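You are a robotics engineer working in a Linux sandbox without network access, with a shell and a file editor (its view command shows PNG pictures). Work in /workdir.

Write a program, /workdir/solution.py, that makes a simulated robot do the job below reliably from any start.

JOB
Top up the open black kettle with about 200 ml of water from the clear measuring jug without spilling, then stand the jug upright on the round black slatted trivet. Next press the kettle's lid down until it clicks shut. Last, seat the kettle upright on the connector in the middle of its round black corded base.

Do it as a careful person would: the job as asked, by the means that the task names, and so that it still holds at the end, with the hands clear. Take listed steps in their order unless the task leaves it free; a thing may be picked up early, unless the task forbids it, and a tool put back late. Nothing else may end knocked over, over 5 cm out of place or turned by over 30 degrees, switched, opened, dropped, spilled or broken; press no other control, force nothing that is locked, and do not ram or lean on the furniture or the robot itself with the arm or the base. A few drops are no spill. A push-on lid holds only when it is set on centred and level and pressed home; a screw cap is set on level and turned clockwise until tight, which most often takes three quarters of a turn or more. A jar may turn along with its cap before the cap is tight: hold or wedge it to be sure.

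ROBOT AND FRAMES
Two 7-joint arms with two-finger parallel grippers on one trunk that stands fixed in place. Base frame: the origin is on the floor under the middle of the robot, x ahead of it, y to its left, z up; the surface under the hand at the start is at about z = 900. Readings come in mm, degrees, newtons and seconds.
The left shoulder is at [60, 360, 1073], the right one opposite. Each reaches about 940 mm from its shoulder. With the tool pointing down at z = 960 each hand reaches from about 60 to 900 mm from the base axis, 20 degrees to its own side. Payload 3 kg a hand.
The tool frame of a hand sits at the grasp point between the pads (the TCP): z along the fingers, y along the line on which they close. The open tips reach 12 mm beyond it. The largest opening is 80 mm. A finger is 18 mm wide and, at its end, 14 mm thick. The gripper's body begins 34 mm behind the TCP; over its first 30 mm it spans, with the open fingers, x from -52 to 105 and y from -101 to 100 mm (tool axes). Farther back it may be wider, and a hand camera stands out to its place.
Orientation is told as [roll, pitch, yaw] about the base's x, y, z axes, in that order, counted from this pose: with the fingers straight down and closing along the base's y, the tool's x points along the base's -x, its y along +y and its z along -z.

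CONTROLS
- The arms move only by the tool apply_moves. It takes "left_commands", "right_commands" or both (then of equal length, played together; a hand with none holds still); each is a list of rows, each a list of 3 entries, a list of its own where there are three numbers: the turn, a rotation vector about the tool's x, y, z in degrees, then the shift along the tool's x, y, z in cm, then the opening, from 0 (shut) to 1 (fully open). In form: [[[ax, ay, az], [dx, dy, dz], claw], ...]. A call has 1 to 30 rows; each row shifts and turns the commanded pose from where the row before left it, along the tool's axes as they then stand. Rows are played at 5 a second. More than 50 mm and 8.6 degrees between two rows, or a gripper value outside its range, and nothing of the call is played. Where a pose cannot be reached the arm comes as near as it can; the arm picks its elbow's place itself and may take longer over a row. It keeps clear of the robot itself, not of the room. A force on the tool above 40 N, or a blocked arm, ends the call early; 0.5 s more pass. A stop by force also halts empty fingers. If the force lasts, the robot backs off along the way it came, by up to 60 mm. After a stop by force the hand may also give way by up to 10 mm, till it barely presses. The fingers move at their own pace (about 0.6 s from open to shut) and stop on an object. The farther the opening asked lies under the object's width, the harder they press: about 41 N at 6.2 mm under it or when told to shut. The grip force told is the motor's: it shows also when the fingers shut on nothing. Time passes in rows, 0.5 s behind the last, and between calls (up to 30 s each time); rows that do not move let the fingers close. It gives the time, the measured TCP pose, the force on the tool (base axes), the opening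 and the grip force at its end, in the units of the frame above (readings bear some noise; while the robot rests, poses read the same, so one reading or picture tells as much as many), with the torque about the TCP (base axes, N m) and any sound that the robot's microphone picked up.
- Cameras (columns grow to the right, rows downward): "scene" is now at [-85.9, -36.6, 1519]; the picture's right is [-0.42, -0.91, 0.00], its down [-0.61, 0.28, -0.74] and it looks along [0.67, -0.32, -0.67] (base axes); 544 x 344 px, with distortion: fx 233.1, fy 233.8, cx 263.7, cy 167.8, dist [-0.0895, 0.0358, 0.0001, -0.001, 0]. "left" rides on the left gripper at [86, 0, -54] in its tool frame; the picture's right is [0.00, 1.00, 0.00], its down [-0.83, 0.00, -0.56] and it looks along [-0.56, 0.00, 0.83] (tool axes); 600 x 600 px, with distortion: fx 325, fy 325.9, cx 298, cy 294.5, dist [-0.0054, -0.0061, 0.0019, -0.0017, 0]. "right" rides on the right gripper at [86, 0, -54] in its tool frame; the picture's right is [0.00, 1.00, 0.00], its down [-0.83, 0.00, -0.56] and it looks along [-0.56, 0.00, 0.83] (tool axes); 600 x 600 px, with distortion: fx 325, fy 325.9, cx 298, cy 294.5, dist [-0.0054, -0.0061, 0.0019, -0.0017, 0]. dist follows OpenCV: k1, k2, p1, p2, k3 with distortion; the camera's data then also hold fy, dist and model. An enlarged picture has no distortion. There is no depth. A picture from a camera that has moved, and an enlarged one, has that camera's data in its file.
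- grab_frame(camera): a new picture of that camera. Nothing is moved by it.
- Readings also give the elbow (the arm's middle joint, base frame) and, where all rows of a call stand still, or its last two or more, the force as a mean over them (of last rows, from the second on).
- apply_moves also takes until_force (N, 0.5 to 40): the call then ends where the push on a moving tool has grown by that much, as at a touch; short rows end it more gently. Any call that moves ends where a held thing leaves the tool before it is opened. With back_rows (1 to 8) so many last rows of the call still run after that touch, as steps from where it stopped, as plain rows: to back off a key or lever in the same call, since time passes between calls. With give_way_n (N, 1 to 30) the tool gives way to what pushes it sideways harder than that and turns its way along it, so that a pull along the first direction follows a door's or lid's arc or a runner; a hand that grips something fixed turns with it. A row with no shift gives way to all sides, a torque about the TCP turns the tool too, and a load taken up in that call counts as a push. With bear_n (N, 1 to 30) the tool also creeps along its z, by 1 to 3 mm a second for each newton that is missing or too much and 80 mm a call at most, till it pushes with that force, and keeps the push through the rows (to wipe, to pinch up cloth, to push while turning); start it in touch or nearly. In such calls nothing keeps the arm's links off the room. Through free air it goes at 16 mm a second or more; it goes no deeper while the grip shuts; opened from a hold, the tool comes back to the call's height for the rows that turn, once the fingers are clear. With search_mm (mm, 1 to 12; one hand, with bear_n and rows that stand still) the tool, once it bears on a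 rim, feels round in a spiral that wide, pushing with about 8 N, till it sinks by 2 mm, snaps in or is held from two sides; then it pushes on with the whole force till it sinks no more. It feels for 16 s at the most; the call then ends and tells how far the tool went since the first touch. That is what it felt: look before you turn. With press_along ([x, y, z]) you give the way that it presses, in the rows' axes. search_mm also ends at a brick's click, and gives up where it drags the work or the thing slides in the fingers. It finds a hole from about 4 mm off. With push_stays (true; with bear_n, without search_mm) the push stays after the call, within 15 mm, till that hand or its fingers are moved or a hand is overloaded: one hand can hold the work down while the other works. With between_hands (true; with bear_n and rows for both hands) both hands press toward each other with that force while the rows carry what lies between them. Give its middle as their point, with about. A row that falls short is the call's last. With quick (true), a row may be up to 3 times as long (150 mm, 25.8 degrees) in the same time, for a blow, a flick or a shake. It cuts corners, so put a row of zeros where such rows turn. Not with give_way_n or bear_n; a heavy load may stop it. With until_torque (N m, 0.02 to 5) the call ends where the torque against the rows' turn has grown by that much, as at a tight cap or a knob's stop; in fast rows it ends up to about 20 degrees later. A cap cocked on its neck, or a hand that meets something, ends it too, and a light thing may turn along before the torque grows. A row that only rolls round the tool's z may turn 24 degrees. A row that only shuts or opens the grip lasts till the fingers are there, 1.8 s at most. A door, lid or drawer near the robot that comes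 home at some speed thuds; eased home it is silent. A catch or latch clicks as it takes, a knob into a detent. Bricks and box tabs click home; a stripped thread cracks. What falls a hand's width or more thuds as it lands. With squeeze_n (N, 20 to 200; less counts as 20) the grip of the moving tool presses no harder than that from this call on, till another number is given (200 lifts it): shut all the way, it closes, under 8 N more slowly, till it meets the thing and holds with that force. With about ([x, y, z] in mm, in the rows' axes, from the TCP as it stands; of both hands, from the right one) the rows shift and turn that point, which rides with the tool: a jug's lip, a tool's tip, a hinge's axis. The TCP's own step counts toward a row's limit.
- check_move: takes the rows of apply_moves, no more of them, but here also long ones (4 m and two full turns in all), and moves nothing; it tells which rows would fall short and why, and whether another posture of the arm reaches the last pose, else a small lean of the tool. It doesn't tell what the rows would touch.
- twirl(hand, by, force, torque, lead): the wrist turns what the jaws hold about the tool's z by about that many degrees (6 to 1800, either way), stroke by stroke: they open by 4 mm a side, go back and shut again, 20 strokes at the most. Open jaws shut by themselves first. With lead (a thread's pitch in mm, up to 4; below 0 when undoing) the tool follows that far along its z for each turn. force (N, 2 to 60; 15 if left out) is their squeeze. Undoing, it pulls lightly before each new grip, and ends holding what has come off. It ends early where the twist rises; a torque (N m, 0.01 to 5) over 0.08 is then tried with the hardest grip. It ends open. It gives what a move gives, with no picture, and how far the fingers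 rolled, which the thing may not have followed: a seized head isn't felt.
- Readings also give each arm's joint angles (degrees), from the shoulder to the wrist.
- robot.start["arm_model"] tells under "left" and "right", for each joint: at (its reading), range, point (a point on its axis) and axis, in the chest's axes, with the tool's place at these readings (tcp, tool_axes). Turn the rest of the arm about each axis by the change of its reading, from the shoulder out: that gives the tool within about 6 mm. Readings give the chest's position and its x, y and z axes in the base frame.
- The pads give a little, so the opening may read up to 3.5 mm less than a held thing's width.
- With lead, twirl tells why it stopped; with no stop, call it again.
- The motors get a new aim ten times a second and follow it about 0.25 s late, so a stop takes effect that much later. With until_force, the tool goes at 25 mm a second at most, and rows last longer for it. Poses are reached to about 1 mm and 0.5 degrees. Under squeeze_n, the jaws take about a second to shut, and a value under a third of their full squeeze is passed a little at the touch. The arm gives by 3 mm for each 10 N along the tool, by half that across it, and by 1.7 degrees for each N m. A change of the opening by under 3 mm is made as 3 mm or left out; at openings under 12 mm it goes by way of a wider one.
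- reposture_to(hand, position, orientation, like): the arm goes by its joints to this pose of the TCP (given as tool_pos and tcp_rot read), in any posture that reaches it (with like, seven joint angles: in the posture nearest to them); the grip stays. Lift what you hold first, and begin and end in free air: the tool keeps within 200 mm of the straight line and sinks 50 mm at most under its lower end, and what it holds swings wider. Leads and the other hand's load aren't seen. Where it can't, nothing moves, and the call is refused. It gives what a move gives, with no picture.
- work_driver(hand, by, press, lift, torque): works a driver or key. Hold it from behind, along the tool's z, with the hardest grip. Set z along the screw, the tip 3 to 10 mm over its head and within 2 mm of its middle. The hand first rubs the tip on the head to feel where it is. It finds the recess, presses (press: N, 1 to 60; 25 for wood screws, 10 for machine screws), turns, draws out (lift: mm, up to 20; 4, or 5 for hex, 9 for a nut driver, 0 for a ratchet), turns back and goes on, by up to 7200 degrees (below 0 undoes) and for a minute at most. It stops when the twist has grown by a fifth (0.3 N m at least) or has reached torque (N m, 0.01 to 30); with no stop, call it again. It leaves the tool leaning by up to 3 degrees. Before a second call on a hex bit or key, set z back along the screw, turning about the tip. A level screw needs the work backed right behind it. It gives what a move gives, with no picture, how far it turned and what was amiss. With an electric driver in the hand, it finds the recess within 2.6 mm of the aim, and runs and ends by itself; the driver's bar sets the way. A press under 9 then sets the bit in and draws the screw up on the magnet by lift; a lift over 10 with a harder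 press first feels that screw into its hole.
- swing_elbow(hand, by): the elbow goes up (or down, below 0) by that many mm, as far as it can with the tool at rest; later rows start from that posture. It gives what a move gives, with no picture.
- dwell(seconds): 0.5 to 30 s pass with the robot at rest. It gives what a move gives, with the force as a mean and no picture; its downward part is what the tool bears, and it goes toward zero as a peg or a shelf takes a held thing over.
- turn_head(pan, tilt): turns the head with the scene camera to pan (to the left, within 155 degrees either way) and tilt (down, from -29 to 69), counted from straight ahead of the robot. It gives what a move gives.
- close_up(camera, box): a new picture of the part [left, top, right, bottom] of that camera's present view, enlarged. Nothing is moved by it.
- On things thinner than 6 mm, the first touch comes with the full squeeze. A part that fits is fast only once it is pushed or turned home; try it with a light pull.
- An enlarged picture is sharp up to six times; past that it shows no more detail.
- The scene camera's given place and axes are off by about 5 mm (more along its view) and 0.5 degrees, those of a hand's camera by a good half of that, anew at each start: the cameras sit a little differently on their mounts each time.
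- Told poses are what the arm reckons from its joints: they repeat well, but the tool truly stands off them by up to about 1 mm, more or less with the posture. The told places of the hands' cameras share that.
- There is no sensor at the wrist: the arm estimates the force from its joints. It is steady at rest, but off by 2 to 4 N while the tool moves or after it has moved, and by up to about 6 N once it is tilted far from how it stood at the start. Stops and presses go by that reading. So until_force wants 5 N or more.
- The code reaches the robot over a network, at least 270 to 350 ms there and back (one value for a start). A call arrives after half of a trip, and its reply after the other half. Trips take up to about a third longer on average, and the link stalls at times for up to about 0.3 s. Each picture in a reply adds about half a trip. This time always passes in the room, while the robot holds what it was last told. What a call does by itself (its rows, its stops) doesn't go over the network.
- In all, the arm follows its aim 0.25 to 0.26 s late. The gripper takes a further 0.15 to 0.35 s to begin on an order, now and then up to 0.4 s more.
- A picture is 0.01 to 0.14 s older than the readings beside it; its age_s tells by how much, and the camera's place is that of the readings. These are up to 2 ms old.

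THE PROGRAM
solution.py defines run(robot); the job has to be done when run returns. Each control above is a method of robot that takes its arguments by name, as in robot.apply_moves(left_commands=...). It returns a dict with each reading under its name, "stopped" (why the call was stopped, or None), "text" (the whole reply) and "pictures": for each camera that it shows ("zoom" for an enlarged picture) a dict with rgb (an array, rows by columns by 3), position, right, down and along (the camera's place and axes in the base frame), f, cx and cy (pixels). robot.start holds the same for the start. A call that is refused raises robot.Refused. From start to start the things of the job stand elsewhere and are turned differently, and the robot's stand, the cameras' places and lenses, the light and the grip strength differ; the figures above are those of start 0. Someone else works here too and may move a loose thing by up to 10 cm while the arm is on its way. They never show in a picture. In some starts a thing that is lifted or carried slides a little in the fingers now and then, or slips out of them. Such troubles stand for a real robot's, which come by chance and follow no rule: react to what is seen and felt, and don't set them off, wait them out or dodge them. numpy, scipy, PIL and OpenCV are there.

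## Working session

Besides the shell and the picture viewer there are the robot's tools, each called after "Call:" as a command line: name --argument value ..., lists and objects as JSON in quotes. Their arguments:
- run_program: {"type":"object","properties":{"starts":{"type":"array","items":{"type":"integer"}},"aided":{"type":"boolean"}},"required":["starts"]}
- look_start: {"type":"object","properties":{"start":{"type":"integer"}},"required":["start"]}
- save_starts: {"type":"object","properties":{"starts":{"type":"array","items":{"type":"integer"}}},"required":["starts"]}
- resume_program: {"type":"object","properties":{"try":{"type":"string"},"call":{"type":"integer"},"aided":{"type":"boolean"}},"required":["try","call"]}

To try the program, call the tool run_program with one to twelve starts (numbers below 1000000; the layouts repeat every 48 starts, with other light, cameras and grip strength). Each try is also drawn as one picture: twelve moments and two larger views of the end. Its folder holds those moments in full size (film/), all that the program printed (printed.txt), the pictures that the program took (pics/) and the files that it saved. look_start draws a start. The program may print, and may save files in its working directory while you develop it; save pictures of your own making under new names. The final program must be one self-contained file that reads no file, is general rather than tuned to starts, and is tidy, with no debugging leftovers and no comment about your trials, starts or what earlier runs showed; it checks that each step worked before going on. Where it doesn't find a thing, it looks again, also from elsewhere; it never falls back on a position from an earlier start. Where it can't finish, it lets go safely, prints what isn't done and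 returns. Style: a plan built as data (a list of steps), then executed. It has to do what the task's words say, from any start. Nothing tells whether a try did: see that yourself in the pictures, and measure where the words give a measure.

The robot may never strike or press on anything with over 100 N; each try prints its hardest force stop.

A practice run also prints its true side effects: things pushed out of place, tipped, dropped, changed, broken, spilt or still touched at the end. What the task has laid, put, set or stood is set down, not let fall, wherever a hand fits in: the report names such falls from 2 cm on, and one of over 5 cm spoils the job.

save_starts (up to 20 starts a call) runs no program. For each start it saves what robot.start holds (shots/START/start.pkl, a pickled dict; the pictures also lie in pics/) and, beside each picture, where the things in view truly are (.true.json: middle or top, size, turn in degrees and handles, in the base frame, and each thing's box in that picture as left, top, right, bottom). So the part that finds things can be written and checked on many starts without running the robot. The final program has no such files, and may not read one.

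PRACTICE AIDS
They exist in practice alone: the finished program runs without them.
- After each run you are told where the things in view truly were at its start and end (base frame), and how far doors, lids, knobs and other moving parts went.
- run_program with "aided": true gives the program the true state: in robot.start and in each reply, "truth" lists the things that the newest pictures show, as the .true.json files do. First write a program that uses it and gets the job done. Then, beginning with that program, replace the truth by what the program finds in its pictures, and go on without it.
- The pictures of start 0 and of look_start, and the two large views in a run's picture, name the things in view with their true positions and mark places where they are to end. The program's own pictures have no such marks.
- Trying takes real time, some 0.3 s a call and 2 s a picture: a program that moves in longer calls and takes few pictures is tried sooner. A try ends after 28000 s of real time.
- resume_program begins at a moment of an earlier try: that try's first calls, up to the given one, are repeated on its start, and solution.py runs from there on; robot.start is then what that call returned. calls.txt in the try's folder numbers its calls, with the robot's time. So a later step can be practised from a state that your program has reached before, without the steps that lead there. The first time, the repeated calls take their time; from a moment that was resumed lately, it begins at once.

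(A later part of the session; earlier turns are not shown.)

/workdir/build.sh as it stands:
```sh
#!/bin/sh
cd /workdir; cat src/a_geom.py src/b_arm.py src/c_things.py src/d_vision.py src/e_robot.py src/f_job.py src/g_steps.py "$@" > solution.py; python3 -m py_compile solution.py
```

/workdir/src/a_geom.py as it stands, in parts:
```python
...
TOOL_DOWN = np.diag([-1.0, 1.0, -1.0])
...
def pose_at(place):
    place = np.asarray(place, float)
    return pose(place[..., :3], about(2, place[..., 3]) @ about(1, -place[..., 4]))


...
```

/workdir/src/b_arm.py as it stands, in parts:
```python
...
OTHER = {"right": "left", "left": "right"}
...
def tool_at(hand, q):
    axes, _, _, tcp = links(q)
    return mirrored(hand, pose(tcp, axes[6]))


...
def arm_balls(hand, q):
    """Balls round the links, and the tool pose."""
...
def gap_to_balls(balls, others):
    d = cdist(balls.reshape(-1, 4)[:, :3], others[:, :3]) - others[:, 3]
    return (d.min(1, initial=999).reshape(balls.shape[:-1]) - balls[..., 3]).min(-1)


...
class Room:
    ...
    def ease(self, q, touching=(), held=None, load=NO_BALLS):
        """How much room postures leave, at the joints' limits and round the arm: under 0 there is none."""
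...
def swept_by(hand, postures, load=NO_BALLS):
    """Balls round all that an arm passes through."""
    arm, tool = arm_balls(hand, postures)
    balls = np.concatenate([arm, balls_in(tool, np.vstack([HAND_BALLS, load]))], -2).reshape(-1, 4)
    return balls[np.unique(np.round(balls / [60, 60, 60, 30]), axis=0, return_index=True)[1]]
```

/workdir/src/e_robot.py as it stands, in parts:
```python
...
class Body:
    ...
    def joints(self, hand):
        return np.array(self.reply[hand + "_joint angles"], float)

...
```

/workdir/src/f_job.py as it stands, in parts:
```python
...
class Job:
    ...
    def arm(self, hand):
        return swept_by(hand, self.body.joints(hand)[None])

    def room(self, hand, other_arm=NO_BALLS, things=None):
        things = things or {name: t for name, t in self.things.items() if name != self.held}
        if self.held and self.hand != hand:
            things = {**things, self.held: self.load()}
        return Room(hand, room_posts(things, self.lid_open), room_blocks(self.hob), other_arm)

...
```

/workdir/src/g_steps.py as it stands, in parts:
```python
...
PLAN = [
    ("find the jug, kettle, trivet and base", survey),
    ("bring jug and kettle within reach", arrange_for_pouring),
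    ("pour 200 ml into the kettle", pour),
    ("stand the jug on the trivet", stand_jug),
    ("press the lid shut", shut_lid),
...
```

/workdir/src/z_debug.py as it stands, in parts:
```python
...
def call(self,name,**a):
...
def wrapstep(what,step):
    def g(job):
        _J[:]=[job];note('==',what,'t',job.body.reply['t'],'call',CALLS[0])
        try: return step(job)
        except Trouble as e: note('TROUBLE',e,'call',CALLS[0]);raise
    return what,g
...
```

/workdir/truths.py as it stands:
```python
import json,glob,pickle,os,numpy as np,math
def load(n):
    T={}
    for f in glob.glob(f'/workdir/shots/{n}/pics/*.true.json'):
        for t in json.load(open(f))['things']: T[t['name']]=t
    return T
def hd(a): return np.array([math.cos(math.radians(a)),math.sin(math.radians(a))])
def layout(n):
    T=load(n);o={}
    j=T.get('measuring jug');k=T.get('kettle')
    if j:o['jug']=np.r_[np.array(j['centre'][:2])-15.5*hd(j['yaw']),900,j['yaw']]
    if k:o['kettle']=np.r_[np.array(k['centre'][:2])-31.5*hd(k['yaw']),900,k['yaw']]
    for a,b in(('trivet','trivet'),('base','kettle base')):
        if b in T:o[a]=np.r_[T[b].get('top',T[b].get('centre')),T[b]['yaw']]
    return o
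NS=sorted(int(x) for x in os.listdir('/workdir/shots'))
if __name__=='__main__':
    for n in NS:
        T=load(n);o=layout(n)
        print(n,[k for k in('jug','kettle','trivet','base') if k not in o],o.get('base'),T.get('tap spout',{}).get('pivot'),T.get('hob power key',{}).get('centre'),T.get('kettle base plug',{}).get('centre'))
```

Call:
run_program --starts '[5]' --aided true

```text
start 5: the program ran to its end; ended at 34 s after 12 calls; force stops 0; side effects: none; picture: runs/017_start5/film.png
truly, at the start (base frame, mm): measuring jug middle [402.0, -338.0, 972.0], turned -21.0 degrees; kettle middle [500.0, 138.0, 998.0], turned -63.0 degrees; trivet top [703.0, -244.0, 918.0], turned 86.0 degrees; kettle lid middle [511.0, 119.0, 1156.0], turned to 81.8 degrees (shut 0.0, open 82.0); kettle base top [939.0, 284.0, 917.0], turned 93.0 degrees
truly, at the end (base frame, mm): measuring jug middle [402.0, -338.0, 972.0], turned -21.0 degrees; kettle middle [500.0, 138.0, 998.0], turned -63.0 degrees; trivet top [703.0, -244.0, 918.0], turned 86.0 degrees; kettle lid middle [511.0, 119.0, 1156.0], turned to 81.8 degrees (shut 0.0, open 82.0); kettle base top [939.0, 284.0, 917.0], turned 93.0 degrees; hob power key middle [574.0, -440.0, 905.0], slid to -0.0 (shut 0.0, open 2.0); minus key middle [574.0, -485.0, 905.0], slid to -0.0 (shut 0.0, open 2.0); trivet middle [703.0, -244.0, 909.0], turned 86.0 degrees; duck piece middle [734.0, -494.0, 924.0], turned -90.0 degrees; duck piece middle [756.0, -491.0, 920.0], turned -90.0 degrees; duck piece middle [771.0, -482.0, 920.0], turned -90.0 degrees; duck piece middle [795.0, -446.0, 925.0], turned -90.0 degrees; slotted turner middle [433.0, -620.0, 916.0], turned 0.0 degrees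; top drawer unit drawer middle [590.0, -100.0, 777.0], slid to 0.0 (shut 0.0, open 635.0); duck piece middle [789.0, -525.0, 919.0], turned -90.0 degrees; kettle switch middle [425.0, 73.0, 922.0], turned to 0.0 degrees (shut 0.0, open 14.0)
truly, parts that move: kettle lid turns from 0 (shut) to 82 (open) degrees: 81.8 at the start, 81.8 to 81.8 on the way, 81.8 at the end; hob power key slides from 0 (shut) to 2 (open) mm: -0 at the start, -0 to -0 on the way, -0 at the end; minus key slides from 0 (shut) to 2 (open) mm: -0 at the start, -0 to -0 on the way, -0 at the end; plus key slides from 0 (shut) to 2 (open) mm: -0 at the start, -0 to -0 on the way, -0 at the end; left zone key slides from 0 (shut) to 2 (open) mm: -0 at the start, -0 to -0 on the way, -0 at the end; top drawer unit drawer slides from 0 (shut) to 635 (open) mm: 0 at the start, 0 to 0 on the way, 0 at the end; kettle switch turns from 0 (shut) to 14 (open) degrees: 0 at the start, 0 to 0 on the way, 0 at the end
pour 200 ml into the kettle: reposture_to was refused: it found no way there; nothing moved
```

```bash
cd /workdir; tail -4 runs/017_start5/log.txt
```

```text
  approach jug 1.1s ('right', [74.5, 0.0, 131.0], [-0.4, -0.9, -0.0], 'ease 12.5 cost 3.0', [647.0, -219.0, 918.0, 92.0, 0.0])
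   ! refused reposture_to posture_to was refused: it found no way there; nothing moved left [ 15.5 -11.3  11.3  73.8   9.5 127.8  31.5] -> [ 18.3   7.9  13.1  64.7  42.  107.9  37. ] [ 444.6  -36.1 1422.3] other [  31.2   35.9  -12.4   93.7  -31.9  133.5 -121.4]
TROUBLE reposture_to was refused: it found no way there; nothing moved call 11
end t 33.8
```

```bash
cd /workdir; python3 - <<'E'
from V import *
R=np.array([31.2,35.9,-12.4,93.7,-31.9,133.5,-121.4])
a=np.array([15.5,-11.3,11.3,73.8,9.5,127.8,31.5]);b=np.array([18.3,7.9,13.1,64.7,42.,107.9,37.])
print(arm_balls('right',R)[0],tool_at('right',R)[:3])
for s in(0,.5,1):
    q=a+s*(b-a);print(gap_to_balls(swept_by('left',q[None]),swept_by('right',R[None])),tool_at('left',q)[:3,3])
print(arm_balls('left',b)[0],tool_at('left',b)[:3])
E
ls runs/017_start5/film
```

```text
[[ 139.2 -312.  1201.    70. ]
 [ 251.  -254.7 1305.3   75. ]
 [ 283.5 -245.4 1281.7   90. ]
 [ 401.4 -199.4 1285.5   65. ]
 [ 473.7 -179.6 1225.6   75. ]
 [ 546.1 -159.8 1165.7   90. ]
 [ 618.5 -140.  1105.8   90. ]
 [ 649.7 -172.8 1030.4   70. ]
 [ 594.1 -226.1 1030.6   55. ]] [[   0.7    0.    -0.7  500.3]
 [  -0.7   -0.    -0.7 -316.1]
 [  -0.     1.     0.  1030.9]]
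246.2483851021604 [ 369.6  149.6 1429.8]
179.19650971745216 [ 410.4   51.1 1419.5]
131.26391602214662 [ 444.7  -36.5 1421.8]
[[  80.6  353.2 1229.5   70. ]
 [ 136.1  325.  1380.5   75. ]
 [ 170.9  303.6 1375.    90. ]
 [ 229.6  271.9 1482.6   65. ]
 [ 308.2  225.2 1511.6   75. ]
 [ 386.9  178.5 1540.6   90. ]
 [ 465.6  131.7 1569.6   90. ]
 [ 529.7   71.8 1576.4   70. ]
 [ 498.1   31.5 1518.9   55. ]] [[  -0.9   -0.    -0.4  444.7]
 [   0.2    0.8   -0.5  -36.5]
 [   0.3   -0.6   -0.7 1421.8]]
00_0s.png
01_0s.png
02_6s.png
03_6s.png
04_6s.png
05_27s.png
06_27s.png
07_32s.png
08_32s.png
09_32s.png
10_34s.png
11_34s.png
```

View /workdir/runs/017_start5/film.png

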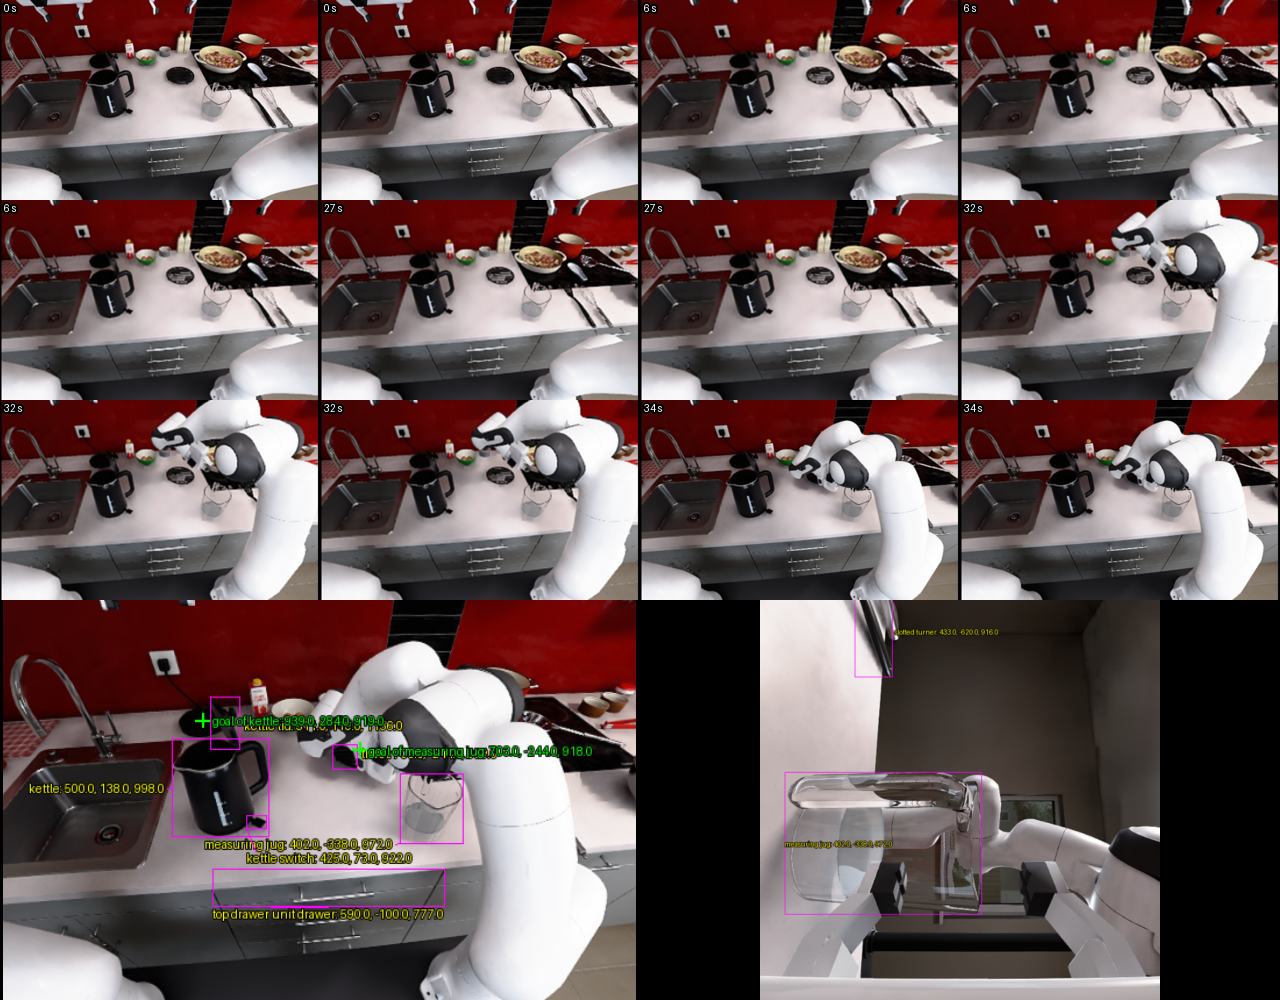

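```bash
cd /workdir; cat > /tmp/y.py <<'E'
def probe(job):
    b=job.body;job.hob=np.array([554,-400,900]);job.things={k:pose_at([*v[:2],900,v[3],0]) for k,v in dict(jug=[388,-332,900,-21],kettle=[486,166,900,-63],trivet=[703,-244,0,0],base=[939,284,0,0]).items()}
    rng=np.random.default_rng(1);out=[]
    for i in range(260):
        h='left' if i<90 or i%2 else 'right';room=job.room(h,job.arm(OTHER[h]));q0=b.joints(h)
        qs=q0+rng.uniform(-40,40,(200,7))*[1,.7,1,1,1,1,1]
        e=room.ease(q0+np.linspace(0,1,8)[1:,None,None]*(qs-q0)).min(0);qs=qs[e>8]
        if not len(qs): continue
        g=np.array([gap_to_balls(swept_by(h,q[None]),job.arm(OTHER[h])) for q in qs]);k=abs(g-rng.uniform(40,230)).argmin();q=qs[k]
        tool=tool_at(h,q);ang=Rotation.from_matrix(tool[:3,:3]@TOOL_DOWN).as_euler('xyz',degrees=True);o=b.joints(OTHER[h])
        try: b.call('reposture_to',hand=h,position=tool[:3,3].tolist(),orientation=ang.tolist(),like=q.tolist());out.append((h,q0,q,o,g[k],b.joints(h),''))
        except Trouble as e: out.append((h,q0,q,o,g[k],None,str(e)))
    pickle.dump(out,open('probe.pkl','wb'))
PLAN[:]=[wrapstep('probe',probe)]
E
./build.sh src/z_debug.py /tmp/y.py
```

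```text
(no output)
```

Call:
resume_program --try "017_start5" --call 11

```text
start 5: the program ran to its end; ended at 476 s after 234 calls; force stops 0; side effects: none; picture: runs/018_start5/film.png
truly, at the start (base frame, mm): measuring jug middle [402.0, -338.0, 972.0], turned -21.0 degrees; kettle middle [500.0, 138.0, 998.0], turned -63.0 degrees; trivet top [703.0, -244.0, 918.0], turned 86.0 degrees; kettle lid middle [511.0, 119.0, 1156.0], turned to 81.8 degrees (shut 0.0, open 82.0); kettle base top [939.0, 284.0, 917.0], turned 93.0 degrees
truly, at the end (base frame, mm): kettle middle [501.0, 137.0, 998.0], turned -63.0 degrees; trivet top [703.0, -244.0, 918.0], turned 86.0 degrees; kettle lid middle [511.0, 118.0, 1156.0], turned to 82.0 degrees (shut 0.0, open 82.0); kettle base top [939.0, 284.0, 917.0], turned 93.0 degrees; kettle switch middle [426.0, 72.0, 922.0], turned to 0.0 degrees (shut 0.0, open 14.0)
truly, parts that move: kettle lid turns from 0 (shut) to 82 (open) degrees: 81.8 at the start, 81.8 to 82 on the way, 82 at the end; hob power key slides from 0 (shut) to 2 (open) mm: -0 at the start, -0 to -0 on the way, -0 at the end; minus key slides from 0 (shut) to 2 (open) mm: -0 at the start, -0 to -0 on the way, -0 at the end; plus key slides from 0 (shut) to 2 (open) mm: -0 at the start, -0 to -0 on the way, -0 at the end; left zone key slides from 0 (shut) to 2 (open) mm: -0 at the start, -0 to -0 on the way, -0 at the end; top drawer unit drawer slides from 0 (shut) to 635 (open) mm: 0 at the start, 0 to 0 on the way, 0 at the end; kettle switch turns from 0 (shut) to 14 (open) degrees: 0 at the start, 0 to 0 on the way, 0 at the end; second drawer unit drawer slides from 0 (shut) to 635 (open) mm: 0 at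 the start, 0 to 0 on the way, 0 at the end
```

```bash
cd /workdir; ls; ls runs | tail -5; wc -l src/*; cat build.sh
```

```text
V.py
__pycache__
bh.py
bj.py
bk.py
build.sh
bundle.py
bw.py
crop.py
dev
fing0.py
fing1.py
fing2.py
fitc.py
hobs.json
hobs.py
koff.py
mont.py
pics
runs
shots
shp.py
solution.py
src
start0
tab.py
taps.json
tcan.py
tdbg.py
tdbg2.py
tk.py
toff.py
tplan.py
truths.py
tside.py
tside2.py
tstage.py
tstat.py
tv1.py
tv2.py
v
014_start1
015_start2
016_start5
017_start5
018_start5
   90 src/a_geom.py
  215 src/b_arm.py
  168 src/c_things.py
  301 src/d_vision.py
   90 src/e_robot.py
  183 src/f_job.py
  197 src/g_steps.py
   25 src/x1.py
   27 src/x2.py
   65 src/z_debug.py
 1361 total
#!/bin/sh
cd /workdir; cat src/a_geom.py src/b_arm.py src/c_things.py src/d_vision.py src/e_robot.py src/f_job.py src/g_steps.py "$@" > solution.py; python3 -m py_compile solution.py
```

```bash
cd /workdir; cat src/a_geom.py src/b_arm.py
```

```text
"""Top up the kettle from the jug, stand the jug on the trivet, shut the lid, seat the kettle.

Lengths are in mm, angles in degrees, volumes in ml. A pose is a 4x4 matrix in the base frame.
A place is (x, y, z, yaw, tilt): a thing's own x points to its handle, and tilt lowers its spout.
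"""
import math
from collections import namedtuple

import cv2
import numpy as np
from scipy.optimize import brentq
from scipy.spatial.distance import cdist
from scipy.spatial.transform import Rotation

COUNTER = 900.0
UP = np.array([0.0, 0.0, 1.0])
TOOL_DOWN = np.diag([-1.0, 1.0, -1.0])


class Trouble(Exception):
    """A step did not work out."""


# ---------------------------------------------------------------- geometry

def unit(v):
    return np.asarray(v, float) / np.linalg.norm(v, axis=-1, keepdims=True)


def wrap(angle):
    return (angle + 180.0) % 360.0 - 180.0


def heading(angle):
    a = np.radians(angle)
    return np.stack([np.cos(a), np.sin(a), 0 * a], -1)


def bearing(v):
    return math.degrees(math.atan2(v[1], v[0]))


def about(axis, angle):
    """Rotation matrices about the x, y or z axis (0, 1, 2), for one angle or an array of them."""
    a = np.radians(angle)
    i, j = (axis + 1) % 3, (axis + 2) % 3
    r = np.zeros(np.shape(a) + (3, 3))
    r[..., axis, axis] = 1
    r[..., i, i] = r[..., j, j] = np.cos(a)
    r[..., j, i] = np.sin(a)
    r[..., i, j] = -r[..., j, i]
    return r


def pose(position, rotation=np.eye(3)):
    t = np.zeros(np.broadcast_shapes(np.shape(position)[:-1], rotation.shape[:-2]) + (4, 4))
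    t[..., :3, :3], t[..., :3, 3], t[..., 3, 3] = rotation, position, 1
    return t


def pose_at(place):
    place = np.asarray(place, float)
    return pose(place[..., :3], about(2, place[..., 3]) @ about(1, -place[..., 4]))


def place_of(t):
    return np.r_[t[:3, 3], bearing(t[:3, 0]), math.degrees(math.asin(t[2, 0]))]


def moved(place, by):
    return np.r_[place[:3] + by, place[3:]]


def carry(t, points):
    """Points given in the frame t, in the frame that t is given in."""
    return points @ np.swapaxes(t[..., :3, :3], -1, -2) + t[..., None, :3, 3]


def grid(*axes):
    return np.stack(np.meshgrid(*axes), -1).reshape(-1, len(axes)).astype(float)


def turn_between(a, b):
    return Rotation.from_matrix(a[:3, :3].T @ b[:3, :3]).as_rotvec(degrees=True)


def lean(t):
    return math.degrees(math.acos(min(1.0, t[2, 2])))


# ---------------------------------------------------------------- the arms
# The model is the right arm's; the left arm is its mirror image.

JOINT_LOW = np.array([-164.0, -99, -164, 6, -164, -33, -209])
JOINT_HIGH = np.array([164.0, 99, 164, 174, 164, 179, 119])
SHOULDER = np.array([60.0, -360, 1073])
UPPER_ARM = np.array([82.5, 0, 316])
FOREARM = np.array([-82.5, 0, 384])
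WRIST = np.array([-88.0, 0, 207])
MIRROR = {"right": np.ones(3), "left": np.array([1.0, -1, 1])}
OTHER = {"right": "left", "left": "right"}
CAMERA_MOUNT = pose([86, 0, -54], np.array([[0, -0.8275, -0.5615], [1, 0, 0], [0, -0.5615, 0.8275]]))
# Balls (x, y, z, radius) round the hand, in the tool frame.
HAND_BALLS = np.array([[0, -62, -66, 44], [0, 0, -66, 44], [0, 62, -66, 44], [80, 0, -66, 36],
                       [0, -36, -8, 22], [0, 36, -8, 22]], float)
NO_BALLS = np.zeros((0, 4))


def mirrored(hand, t):
    m = np.r_[MIRROR[hand], 1]
    return t * m[:, None] * m


def links(q):
    """The axes of the seven links and the places of elbow, wrist and TCP."""
    axes = [about(2, q[..., 0])]
    for i in range(1, 7):
        axes.append(axes[-1] @ about(1 if i % 2 else 2, q[..., i]))
    elbow = SHOULDER + axes[2] @ UPPER_ARM
    wrist = elbow + axes[3] @ FOREARM
    return axes, elbow, wrist, wrist + axes[5] @ WRIST


def tool_at(hand, q):
    axes, _, _, tcp = links(q)
    return mirrored(hand, pose(tcp, axes[6]))


def step_toward(hand, q, tools):
    """One least-motion step of the joints toward tool poses, as the robot makes it, and the gap it had."""
    tools = mirrored(hand, tools)
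    axes, elbow, wrist, tcp = links(q)
    spin = np.stack([axes[i][..., 1 if i % 2 else 2] for i in range(7)], 1)
    arms = tcp[:, None] - np.stack([SHOULDER + 0 * tcp] * 3 + [elbow, wrist, wrist, tcp], 1)
    jacobian = np.concatenate([np.cross(spin, arms) / 1000, spin], 2)
    turn = np.cross(axes[6], tools[..., :3, :3], axis=-2).sum(-1) / 2
    gap = np.concatenate([(tools[..., :3, 3] - tcp) / 1000, turn], 1)
    pull = np.linalg.solve(np.swapaxes(jacobian, 1, 2) @ jacobian + 1e-5 * np.eye(6), gap[..., None])
    return q + np.degrees(jacobian @ pull)[..., 0], 1000 * np.linalg.norm(gap, axis=1)


def solve(hand, q, tools):
    """Postures at the tool poses, found from the guesses q, and which of them got there."""
    for _ in range(24):
        reached, gap = step_toward(hand, q, tools)
        step = reached - q
        q = q + step * (25 / np.maximum(abs(step).max(1, keepdims=True), 25))
        q = q.clip(JOINT_LOW + 3, JOINT_HIGH - 3)
    return q, (gap < 0.5) & (abs(tool_at(hand, q) - tools)[:, :3, :3].max((1, 2)) < 0.05)


def random_postures(count):
    return np.random.default_rng(0).uniform([-130, -70, -130, 50, -140, 0, -195], [130, 70, 130, 160, 140, 165, 105],
                                            (count, 7))


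def balls_in(t, balls):
    centres = carry(t, balls[:, :3])
    return np.concatenate([centres, np.broadcast_to(balls[:, 3:], centres.shape[:-1] + (1,))], -1)


def arm_balls(hand, q):
    """Balls round the links, and the tool pose."""
    axes, elbow, wrist, tcp = links(q)
    upper, lower = SHOULDER + 316 * axes[2][..., 2], wrist - 384 * axes[3][..., 2]
    flange = tcp - 207 * axes[6][..., 2]
    centres = np.stack([(SHOULDER + upper) / 2, (upper + elbow) / 2, elbow, 0.75 * lower + 0.25 * wrist,
                        (lower + wrist) / 2, 0.25 * lower + 0.75 * wrist, wrist, flange,
                        tcp - 130 * axes[6][..., 2]], -2) * MIRROR[hand]
    radii = np.broadcast_to([70.0, 75, 90, 65, 75, 90, 90, 70, 55], centres.shape[:-1])
    return np.concatenate([centres, radii[..., None]], -1), mirrored(hand, pose(tcp, axes[6]))


def gap_to_posts(balls, posts):
    """Least distance from balls to upright cylinders (x, y, top, radius)."""
    d = balls[..., None, :3] - posts[:, :3]
    side = np.hypot(d[..., 0], d[..., 1]) - posts[:, 3]
    outside = np.hypot(np.maximum(side, 0), np.maximum(d[..., 2], 0))
    return (outside - balls[..., 3:]).min((-1, -2), initial=999)


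def gap_to_balls(balls, others):
    d = cdist(balls.reshape(-1, 4)[:, :3], others[:, :3]) - others[:, 3]
    return (d.min(1, initial=999).reshape(balls.shape[:-1]) - balls[..., 3]).min(-1)


def gap_to_blocks(balls, blocks):
    d = np.maximum(blocks[:, 0] - balls[..., None, :3], balls[..., None, :3] - blocks[:, 1])
    return (np.sqrt((np.maximum(d, 0) ** 2).sum(-1)) - balls[..., 3:]).min((-1, -2), initial=999)


class Room:
    """What one arm has to keep clear of: the things as posts by name, fixed blocks, and the other arm's balls."""

    def __init__(self, hand, posts, blocks, other_arm=NO_BALLS):
        self.hand, self.posts, self.blocks, self.other_arm = hand, posts, blocks, other_arm

    def posts_but(self, *names):
        return np.vstack([NO_BALLS] + [posts for name, posts in self.posts.items() if name not in names])

    def ease(self, q, touching=(), held=None, load=NO_BALLS):
        """How much room postures leave, at the joints' limits and round the arm: under 0 there is none."""
        arm, tool = arm_balls(self.hand, q)
        hand = balls_in(tool, np.vstack([HAND_BALLS, load]))
        both = np.concatenate([arm, hand], -2)
        gap = np.minimum.reduce([
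            gap_to_posts(arm, self.posts_but(held)) - 10,
            gap_to_posts(hand, self.posts_but(held, *touching)),
            gap_to_blocks(both, self.blocks),
            gap_to_balls(both, self.other_arm) - 20,
            gap_to_balls(hand, np.array([[*SHOULDER * MIRROR[self.hand], 130]])),
            (arm[..., 2] - arm[..., 3]).min(-1) - COUNTER - 20,
            (hand[..., 2] - hand[..., 3])[..., :len(HAND_BALLS)].min(-1) - COUNTER])
        joints = np.minimum(q - JOINT_LOW, JOINT_HIGH - q).min(-1) - 3
        return np.minimum.reduce([gap / 2, joints, q[..., 3] - 28])

    def postures(self, tool, touching=(), count=24):
        """A spread of postures that reach a tool pose and have room."""
        q, there = solve(self.hand, random_postures(300), tool)
        q = q[there]
        ease = self.ease(q, touching=touching)
        chosen = []
        for i in np.argsort(-ease):
            if ease[i] > 0 and all(abs(q[i] - other).max() > 9 for other in chosen):
                chosen.append(q[i])
        return chosen[:count]

    def lookouts(self, start, name, target, distances, slopes, screen):
        """Roomy postures from which the camera sees a thing past the screening balls, the handiest first."""
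        distance, slope, turn, roll = grid(distances, slopes, range(0, 360, 30), range(0, 360, 45)).T
        axes = about(2, turn) @ about(1, 90 + slope) @ about(2, roll)
        eyes = target - distance[:, None] * axes[:, :, 2]
        tools = np.tile(pose(eyes, axes @ about(0, -10)) @ np.linalg.inv(CAMERA_MOUNT), (3, 1, 1))
        q, there = solve(self.hand, np.repeat([start, *random_postures(2)], len(eyes), 0), tools)
        q, eyes = q[there], np.tile(eyes, (3, 1))[there]
        rays = eyes[:, None] + np.linspace(0.1, 0.9, 9)[:, None] * (target - eyes)[:, None]
        rays = np.concatenate([rays, 0 * rays[..., :1] + np.linspace(10, 70, 9)[:, None]], -1)
        hidden = np.maximum(-np.minimum(gap_to_posts(rays, self.posts_but(name)), gap_to_balls(rays, screen)), 0)
        ease = self.ease(q)
        cost = (np.linalg.norm(q - start, axis=1) + 3 * hidden - 8 * np.minimum(ease, 20)
                + 0.5 * np.linalg.norm(eyes - target, axis=1))
        return [q[i] for i in np.argsort(cost) if ease[i] > 8]

    def path(self, start, goal):
        """Postures that lead from one posture to another in straight joint moves, or None."""
        spread = random_postures(300)
        share = np.linspace(0, 1, 30)[:, None, None]
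        around = (spread - spread.mean(0)) * 0.3
        for vias in (goal[None], np.vstack([(start + goal) / 2 + around, start + around / 2, goal + around / 2, spread])):
            q = np.concatenate([start + share * (vias - start), vias + share * (goal - vias)])
            ease = self.ease(q)
            from_ends = [ease[i] - 2 + 0.2 * np.linalg.norm(q - q[i], axis=-1) for i in (0, -1)]
            vias = vias[(ease >= np.minimum(np.minimum(*from_ends), 8)).all(0)]
            if len(vias):
                length = np.linalg.norm(vias - start, axis=1) + np.linalg.norm(vias - goal, axis=1)
                return [vias[length.argmin()], goal]
        return None


# On a leg the tool rides at `grip` on a frame, for which ways(place) lists the ways on from a place.
# A route's trail holds its start posture and then the postures passed on each leg.
Leg = namedtuple("Leg", "ways grip held touching load price")
Route = namedtuple("Route", "ease cost trail place ways")


def best_route(room, starts, first, legs, least=0, width=30):
    """The start posture and the way points, leg by leg, that leave the most room, or None."""
    beam = [Route(20.0, 0.0, [q[None]], first, []) for q in starts]
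    for leg in legs:
        trials = [(route, np.vstack([route.place, *way])) for route in beam for way in leg.ways(route.place)]
        if not trials:
            return None
        ease, q = np.array([r.ease for r, _ in trials]), np.array([r.trail[-1][-1] for r, _ in trials])
        points = np.array([way for _, way in trials])
        cost = np.array([r.cost for r, _ in trials]) + leg.price(points[:, -1])
        alive, trail = np.arange(len(trials)), [q.copy()]
        for start, span in zip(points.swapaxes(0, 1), np.diff(points, axis=1).swapaxes(0, 1)):
            steps = np.ceil(np.maximum(np.linalg.norm(span[:, :3], axis=1) / 45, abs(span[:, 3:]).max(1) / 9))
            for i in range(1, int(steps.max()) + 1):
                go = alive[steps[alive] >= i]
                if not len(go):
                    break
                tools = pose_at(start[go] + span[go] * (i / steps[go])[:, None]) @ leg.grip
                reached = step_toward(room.hand, q[go], tools)[0]
                reached, gap = step_toward(room.hand, reached, tools)
                jump = abs(reached - q[go]).max(1)
                here = room.ease(reached, leg.touching, leg.held, leg.load)
                ease[go] = np.minimum.reduce([ease[go], here, 40 - gap, 45 - jump])
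                cost[go] += jump / 150
                q[go] = reached
                trail.append(q.copy())
                alive = alive[ease[alive] > least]
        trail = np.array(trail)
        beam = [Route(ease[i], cost[i], trials[i][0].trail + [trail[:, i]], points[i, -1],
                      trials[i][0].ways + [points[i, 1:]]) for i in alive[np.argsort((cost - ease)[alive])[:width]]]
    return beam[0] if beam else None


def swept_by(hand, postures, load=NO_BALLS):
    """Balls round all that an arm passes through."""
    arm, tool = arm_balls(hand, postures)
    balls = np.concatenate([arm, balls_in(tool, np.vstack([HAND_BALLS, load]))], -2).reshape(-1, 4)
    return balls[np.unique(np.round(balls / [60, 60, 60, 30]), axis=0, return_index=True)[1]]
```

```bash
cd /workdir; cat src/c_things.py src/e_robot.py
```

```text
# ---------------------------------------------------------------- the things and the ways to handle them

JUG_LIP = np.array([-71.0, 0.0, 145.0])
KETTLE_RIM = 196.0
TRIVET_TOP = COUNTER + 18
KETTLE_SEAT = COUNTER + 19
# Upright cylinders (x, y, top, radius) round each thing, in its own frame.
POSTS = {
    "jug": [[0, 0, 145, 62], [-55, 0, 145, 20], [85, 0, 137, 20]],
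    "kettle": [[0, 0, 200, 74], [-62, 0, 198, 20], [112, 0, 190, 28], [56, -97, 30, 18]],
    "open lid": [[58, -42, 296, 16], [58, 0, 316, 24], [58, 42, 296, 16]],
    "trivet": [[0, 0, 18, 90]],
    "base": [[0, 0, 24, 90]],
}
# Balls (x, y, z, radius) round what is carried, in its own frame.
BALLS = {"jug": np.array([[0, 0, 45, 62], [0, 0, 105, 68], [95, 0, 45, 22]], float),
         "kettle": np.array([[0, 0, 55, 86], [0, 0, 145, 80], [120, 0, 60, 25], [56, -97, 22, 20]], float)}
REACH_IN = 60.0
HOVER = 40.0


# Blocks round what stands in the kitchen, and its free worktop, from the hob's near left corner.
KITCHEN = {
    "wall": [(498, -2000, 0), (900, 2000, 2000)],
    "hood": [(38, -900, 720), (498, 5, 2000)],
    "tap": [(20, 915, 0), (270, 1030, 350)],
    "pot": [(120, -340, 0), (440, 5, 140)],
    "bottles": [(440, 0, 0), (498, 130, 270)],
    "mug": [(390, 175, 0), (480, 262, 100)],
    "bowl": [(295, 310, 0), (460, 460, 85)],
    "carton": [(395, 440, 0), (470, 505, 210)],
    "utensils": [(-290, -360, 0), (60, -195, 35)],
}
WORKTOP = np.array([(-276, -190), (498, 738)])
MAST = np.array([(-220, -110, 0), (-10, 110, 1650)])


def room_posts(things, lid_open):
    lid = {"kettle": POSTS["open lid"]} if lid_open else {}
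    return {name: balls_in(t, np.array(POSTS[name] + lid.get(name, []), float)) for name, t in things.items()}


def room_blocks(hob):
    return np.array([MAST, *(np.array(list(KITCHEN.values())) + hob)])


def pinch_grip(x, z, pitch, turned):
    """The tool across a handle, leaning away from the body, with its camera over the body or turned outward."""
    return pose([x, 0, z], about(1, pitch) @ TOOL_DOWN @ about(2, 180 * turned))


def side_grip(x, z, angle):
    """The tool level, one finger under a handle's top bar and one over it, with the camera outward."""
    along, outward = -heading(angle), heading(angle - 90 * np.sign(angle))
    return pose([x, 0, z], np.column_stack([outward, np.cross(along, outward), along]))


POURING_GRIPS = [side_grip(74.5, 131, angle) for angle in (65, -65)]
CARRYING_GRIPS = [side_grip(88, 179, angle) for angle in (-55, 55, -70, 70)]
SLIDING_GRIPS = {
    "jug": [pinch_grip(x, 130, pitch, turned) for x, pitch in ((76, 0), (77, 35)) for turned in (False, True)],
    "kettle": CARRYING_GRIPS[:2] + [pinch_grip(115, 168, 45, True), pinch_grip(110, 173, 25, True)],
}
# Where each thing is easy to work with: least x, y, yaw, and the room that it needs behind the counter's edge.
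HANDY = {"jug": (380, -280, 15, 110), "kettle": (400, 50, 105, 120)}


def backed(place, grip, distance):
    """The place at which the tool has drawn back along its fingers."""
    return moved(place, -distance * (pose_at(place) @ grip)[:3, 2])


def pouring_place(kettle, yaw, tilt):
    """The tilted jug with its lip over the kettle's mouth, as low as its wall allows and away from the lid."""
    aside = kettle[:3, :3] @ [-14 * abs(math.sin(math.radians(yaw - place_of(kettle)[3]))), 0, 0]
    out = np.interp(tilt, [0, 35, 48], [70, 35, 22])
    over = np.interp(tilt, [0, 35, 48, 60, 72], [165, 85, 52, 36, 26])
    lip = kettle[:3, 3] + aside + out * heading(yaw) + (KETTLE_RIM + over) * UP
    return np.r_[lip - pose_at([0, 0, 0, yaw, tilt])[:3, :3] @ JUG_LIP, yaw, tilt]


def nearby_turns(start, goal):
    """The goal yaw, reached from the start yaw one way round or the other."""
    short = wrap(goal - start)
    return [start + short] + ([start + short - 360 * np.sign(short)] if abs(short) > 90 else [])


def ways_to_kettle(kettle, place):
    spout = place_of(kettle)[3] + 180
    for offset in range(-90, 91, 15):
        for yaw in nearby_turns(place[3], spout + offset):
            ready = pouring_place(kettle, yaw, 20)
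            for z in (ready[2], COUNTER + 350):
                yield [np.r_[place[:2], z, place[3], 20], np.r_[ready[:2], z, ready[3:]], ready]


def ways_over(spot, place):
    """Ways up, across and down to a spot, where the jug may face anywhere."""
    for turn in range(-180, 181, 20):
        for z in (max(place[2], spot[2]), COUNTER + 200, COUNTER + 350):
            yield [np.r_[place[:2], z, place[3:]], np.r_[spot[:2], z, place[3] + turn, 0], np.r_[spot, place[3] + turn, 0]]


def ways_across(spot, place):
    """Low ways to a spot, where the kettle may face anywhere."""
    for turn in range(-240, 241, 12):
        goal = np.r_[spot, place[3] + turn, 0]
        for way, turned in ((0.5, 0.5), (0.3, 0.8), (0.7, 0.3)):
            yield [place + (goal - place) * [way, way, 1, turned, 1], goal]


def handy_place(name, hob):
    x, y, yaw, margin = HANDY[name]
    return np.array([max(x, hob[0] + WORKTOP[0, 0] + margin), y, COUNTER, yaw, 0])


def awkwardness(name, hob, places):
    off = places - handy_place(name, hob)
    turn = np.maximum(abs(wrap(off[..., 3])) - {"jug": 50, "kettle": 12}[name], 0)
    return np.maximum(np.linalg.norm(off[..., :2], axis=-1) - 40, 0) / 12 + turn / 4


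def ways_to_handy(name, hob, place):
    handy = handy_place(name, hob)
    spots = [handy[:2] + by for by in ((0, 0), (0, 70), (0, -70), (60, 0))] + [(handy[:2] + place[:2]) / 2, place[:2]]
    for spot in spots:
        for turn in range(-240, 241, 20):
            yield [np.r_[spot, place[2], place[3] + turn, 0]]


def leg(ways, grip, held=None, touching=(), loaded=True, price=lambda places: 0):
    balls = BALLS[held] if held and loaded else NO_BALLS
    return Leg(ways, grip, held, touching, balls_in(np.linalg.inv(grip), balls), price)


def taking_legs(name, grip, lift):
    return [leg(lambda p: [[backed(p, grip, -REACH_IN)]], grip, touching=[name]),
            leg(lambda p: [[moved(p, lift * UP)]], grip, name, loaded=False)]


def leaving_leg(name, grip, drop):
    return leg(lambda p: [[moved(p, -drop * UP), backed(moved(p, -drop * UP), grip, REACH_IN)]], grip, name, loaded=False)


def sliding_legs(name, hob, grip):
    return [leg(lambda p: ways_to_handy(name, hob, p), grip, name, price=lambda p: awkwardness(name, hob, p)),
            leaving_leg(name, grip, 0)]


def pouring_legs(things, grip):
    kettle = things["kettle"]
    return [leg(lambda p: ways_to_kettle(kettle, p), grip, "jug"),
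            leg(lambda p: [[pouring_place(kettle, p[3], tilt) for tilt in (35, 48, 60, 80, 48, 20)]], grip, "jug",
                loaded=False),
            leg(lambda p: ways_over(things["jug"][:3, 3] + HOVER * UP, p), grip, "jug"),
            *trivet_legs(things, grip)]


def trivet_legs(things, grip):
    spot = np.r_[things["trivet"][:2, 3], TRIVET_TOP + HOVER]
    return [leg(lambda p: ways_over(spot, p), grip, "jug", ["trivet"]), leaving_leg("jug", grip, HOVER)]


def seating_legs(things, grip):
    spot = np.r_[things["base"][:2, 3], KETTLE_SEAT + HOVER]
    return [leg(lambda p: ways_across(spot, p), grip, "kettle", ["base"]), leaving_leg("kettle", grip, HOVER)]


# ---------------------------------------------------------------- the robot

class Body:
    """The robot's moves, each checked for having come about."""

    def __init__(self, robot):
        self.robot, self.reply = robot, robot.start
        self.claw = {"left": 1.0, "right": 1.0}

    def call(self, name, **arguments):
        try:
            reply = getattr(self.robot, name)(**arguments)
        except self.robot.Refused as refusal:
            raise Trouble(f"{name} was refused: {refusal}")
        if "left_tool_pos" in reply:
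            self.reply = reply
        return reply

    def joints(self, hand):
        return np.array(self.reply[hand + "_joint angles"], float)

    def tool(self, hand):
        turn = Rotation.from_euler("xyz", self.reply[hand + "_tcp_rot"], degrees=True).as_matrix()
        return pose(self.reply[hand + "_tool_pos"], turn @ TOOL_DOWN)

    def width(self, hand):
        return self.reply[hand + "_grip_width"]

    def play(self, hand, tools, **options):
        """Plays one row for each tool pose. Returns whether a touch that was asked for ended it."""
        chain = np.array([self.tool(hand), *tools])
        rows = [[turn_between(np.eye(4), d).tolist(), (d[:3, 3] / 10).tolist(), self.claw[hand]]
                for d in np.linalg.inv(chain[:-1]) @ chain[1:]]
        for i in range(0, len(rows), 30):
            reply = self.call("apply_moves", **{hand + "_commands": rows[i:i + 30]}, **options)
            if "out of reach" in reply["text"]:
                raise Trouble(f"the {hand} hand fell short")
            if reply["stopped"]:
                if "until_force" in options and "asked" in reply["text"]:
                    return True
                raise Trouble(f"the {hand} hand was stopped: {reply['stopped']}")
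        return False

    def follow(self, hand, grip, places, speed=25.0, **options):
        """Takes the frame that the tool rides on through places, at up to `speed` mm a row."""
        start = self.tool(hand) @ np.linalg.inv(grip)
        points = np.vstack([place_of(start), places])
        points[0, 3] = points[1, 3] + wrap(points[0, 3] - points[1, 3])
        fine = np.vstack([points[:1]] + [np.linspace(a, b, 25)[1:] for a, b in zip(points, points[1:])])
        tools = pose_at(fine) @ grip
        shifts = np.linalg.norm(np.diff(tools[:, :3, 3], axis=0), axis=1)
        turns = np.linalg.norm(np.diff(fine[:, 3:], axis=0), axis=1)
        along = np.r_[0, np.cumsum(np.maximum(shifts, 5.5 * turns) + 1e-9)]
        roll = turn_between(pose_at(points[0]), start)
        count = math.ceil(max(along[-1], 5.5 * np.linalg.norm(roll)) / speed) + 2
        calls = math.ceil(count / 28)
        count = math.ceil(count / calls) + 2
        pace = np.minimum(np.minimum(np.arange(1, count + 1), np.arange(count, 0, -1)), 3)
        for k in range(calls):
            share = (k + np.cumsum(pace) / pace.sum()) / calls
            frames = pose_at(np.column_stack([np.interp(share * along[-1], along, c) for c in fine.T]))
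            frames[:, :3, :3] = frames[:, :3, :3] @ Rotation.from_rotvec(np.outer(1 - share, roll), True).as_matrix()
            if self.play(hand, frames @ grip, **options):
                return True
        return False

    def shift(self, hand, by, speed=15.0, **options):
        count = math.ceil(np.linalg.norm(by) / speed)
        return self.play(hand, [pose(by * (i + 1) / count) @ self.tool(hand) for i in range(count)], **options)

    def set_claw(self, hand, opening):
        self.claw[hand] = opening
        self.play(hand, [self.tool(hand)] * 2)

    def take_posture(self, room, goal):
        """Goes to a posture, in stretches short enough to stay on the checked path. Returns whether there is one."""
        path = room.path(self.joints(room.hand), goal)
        if path is None:
            return False
        for start, end in zip([self.joints(room.hand)] + path, path):
            for q in np.linspace(start, end, math.ceil(abs(end - start).max() / 45) + 1)[1:]:
                tool = tool_at(room.hand, q)
                angles = Rotation.from_matrix(tool[:3, :3] @ TOOL_DOWN).as_euler("xyz", degrees=True)
                reply = self.call("reposture_to", hand=room.hand, position=tool[:3, 3].tolist(),
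                                  orientation=angles.tolist(), like=q.tolist())
                if reply["stopped"] or abs(self.joints(room.hand) - q).max() > 25:
                    raise Trouble(f"the {room.hand} arm did not get to its posture")
        return True
```

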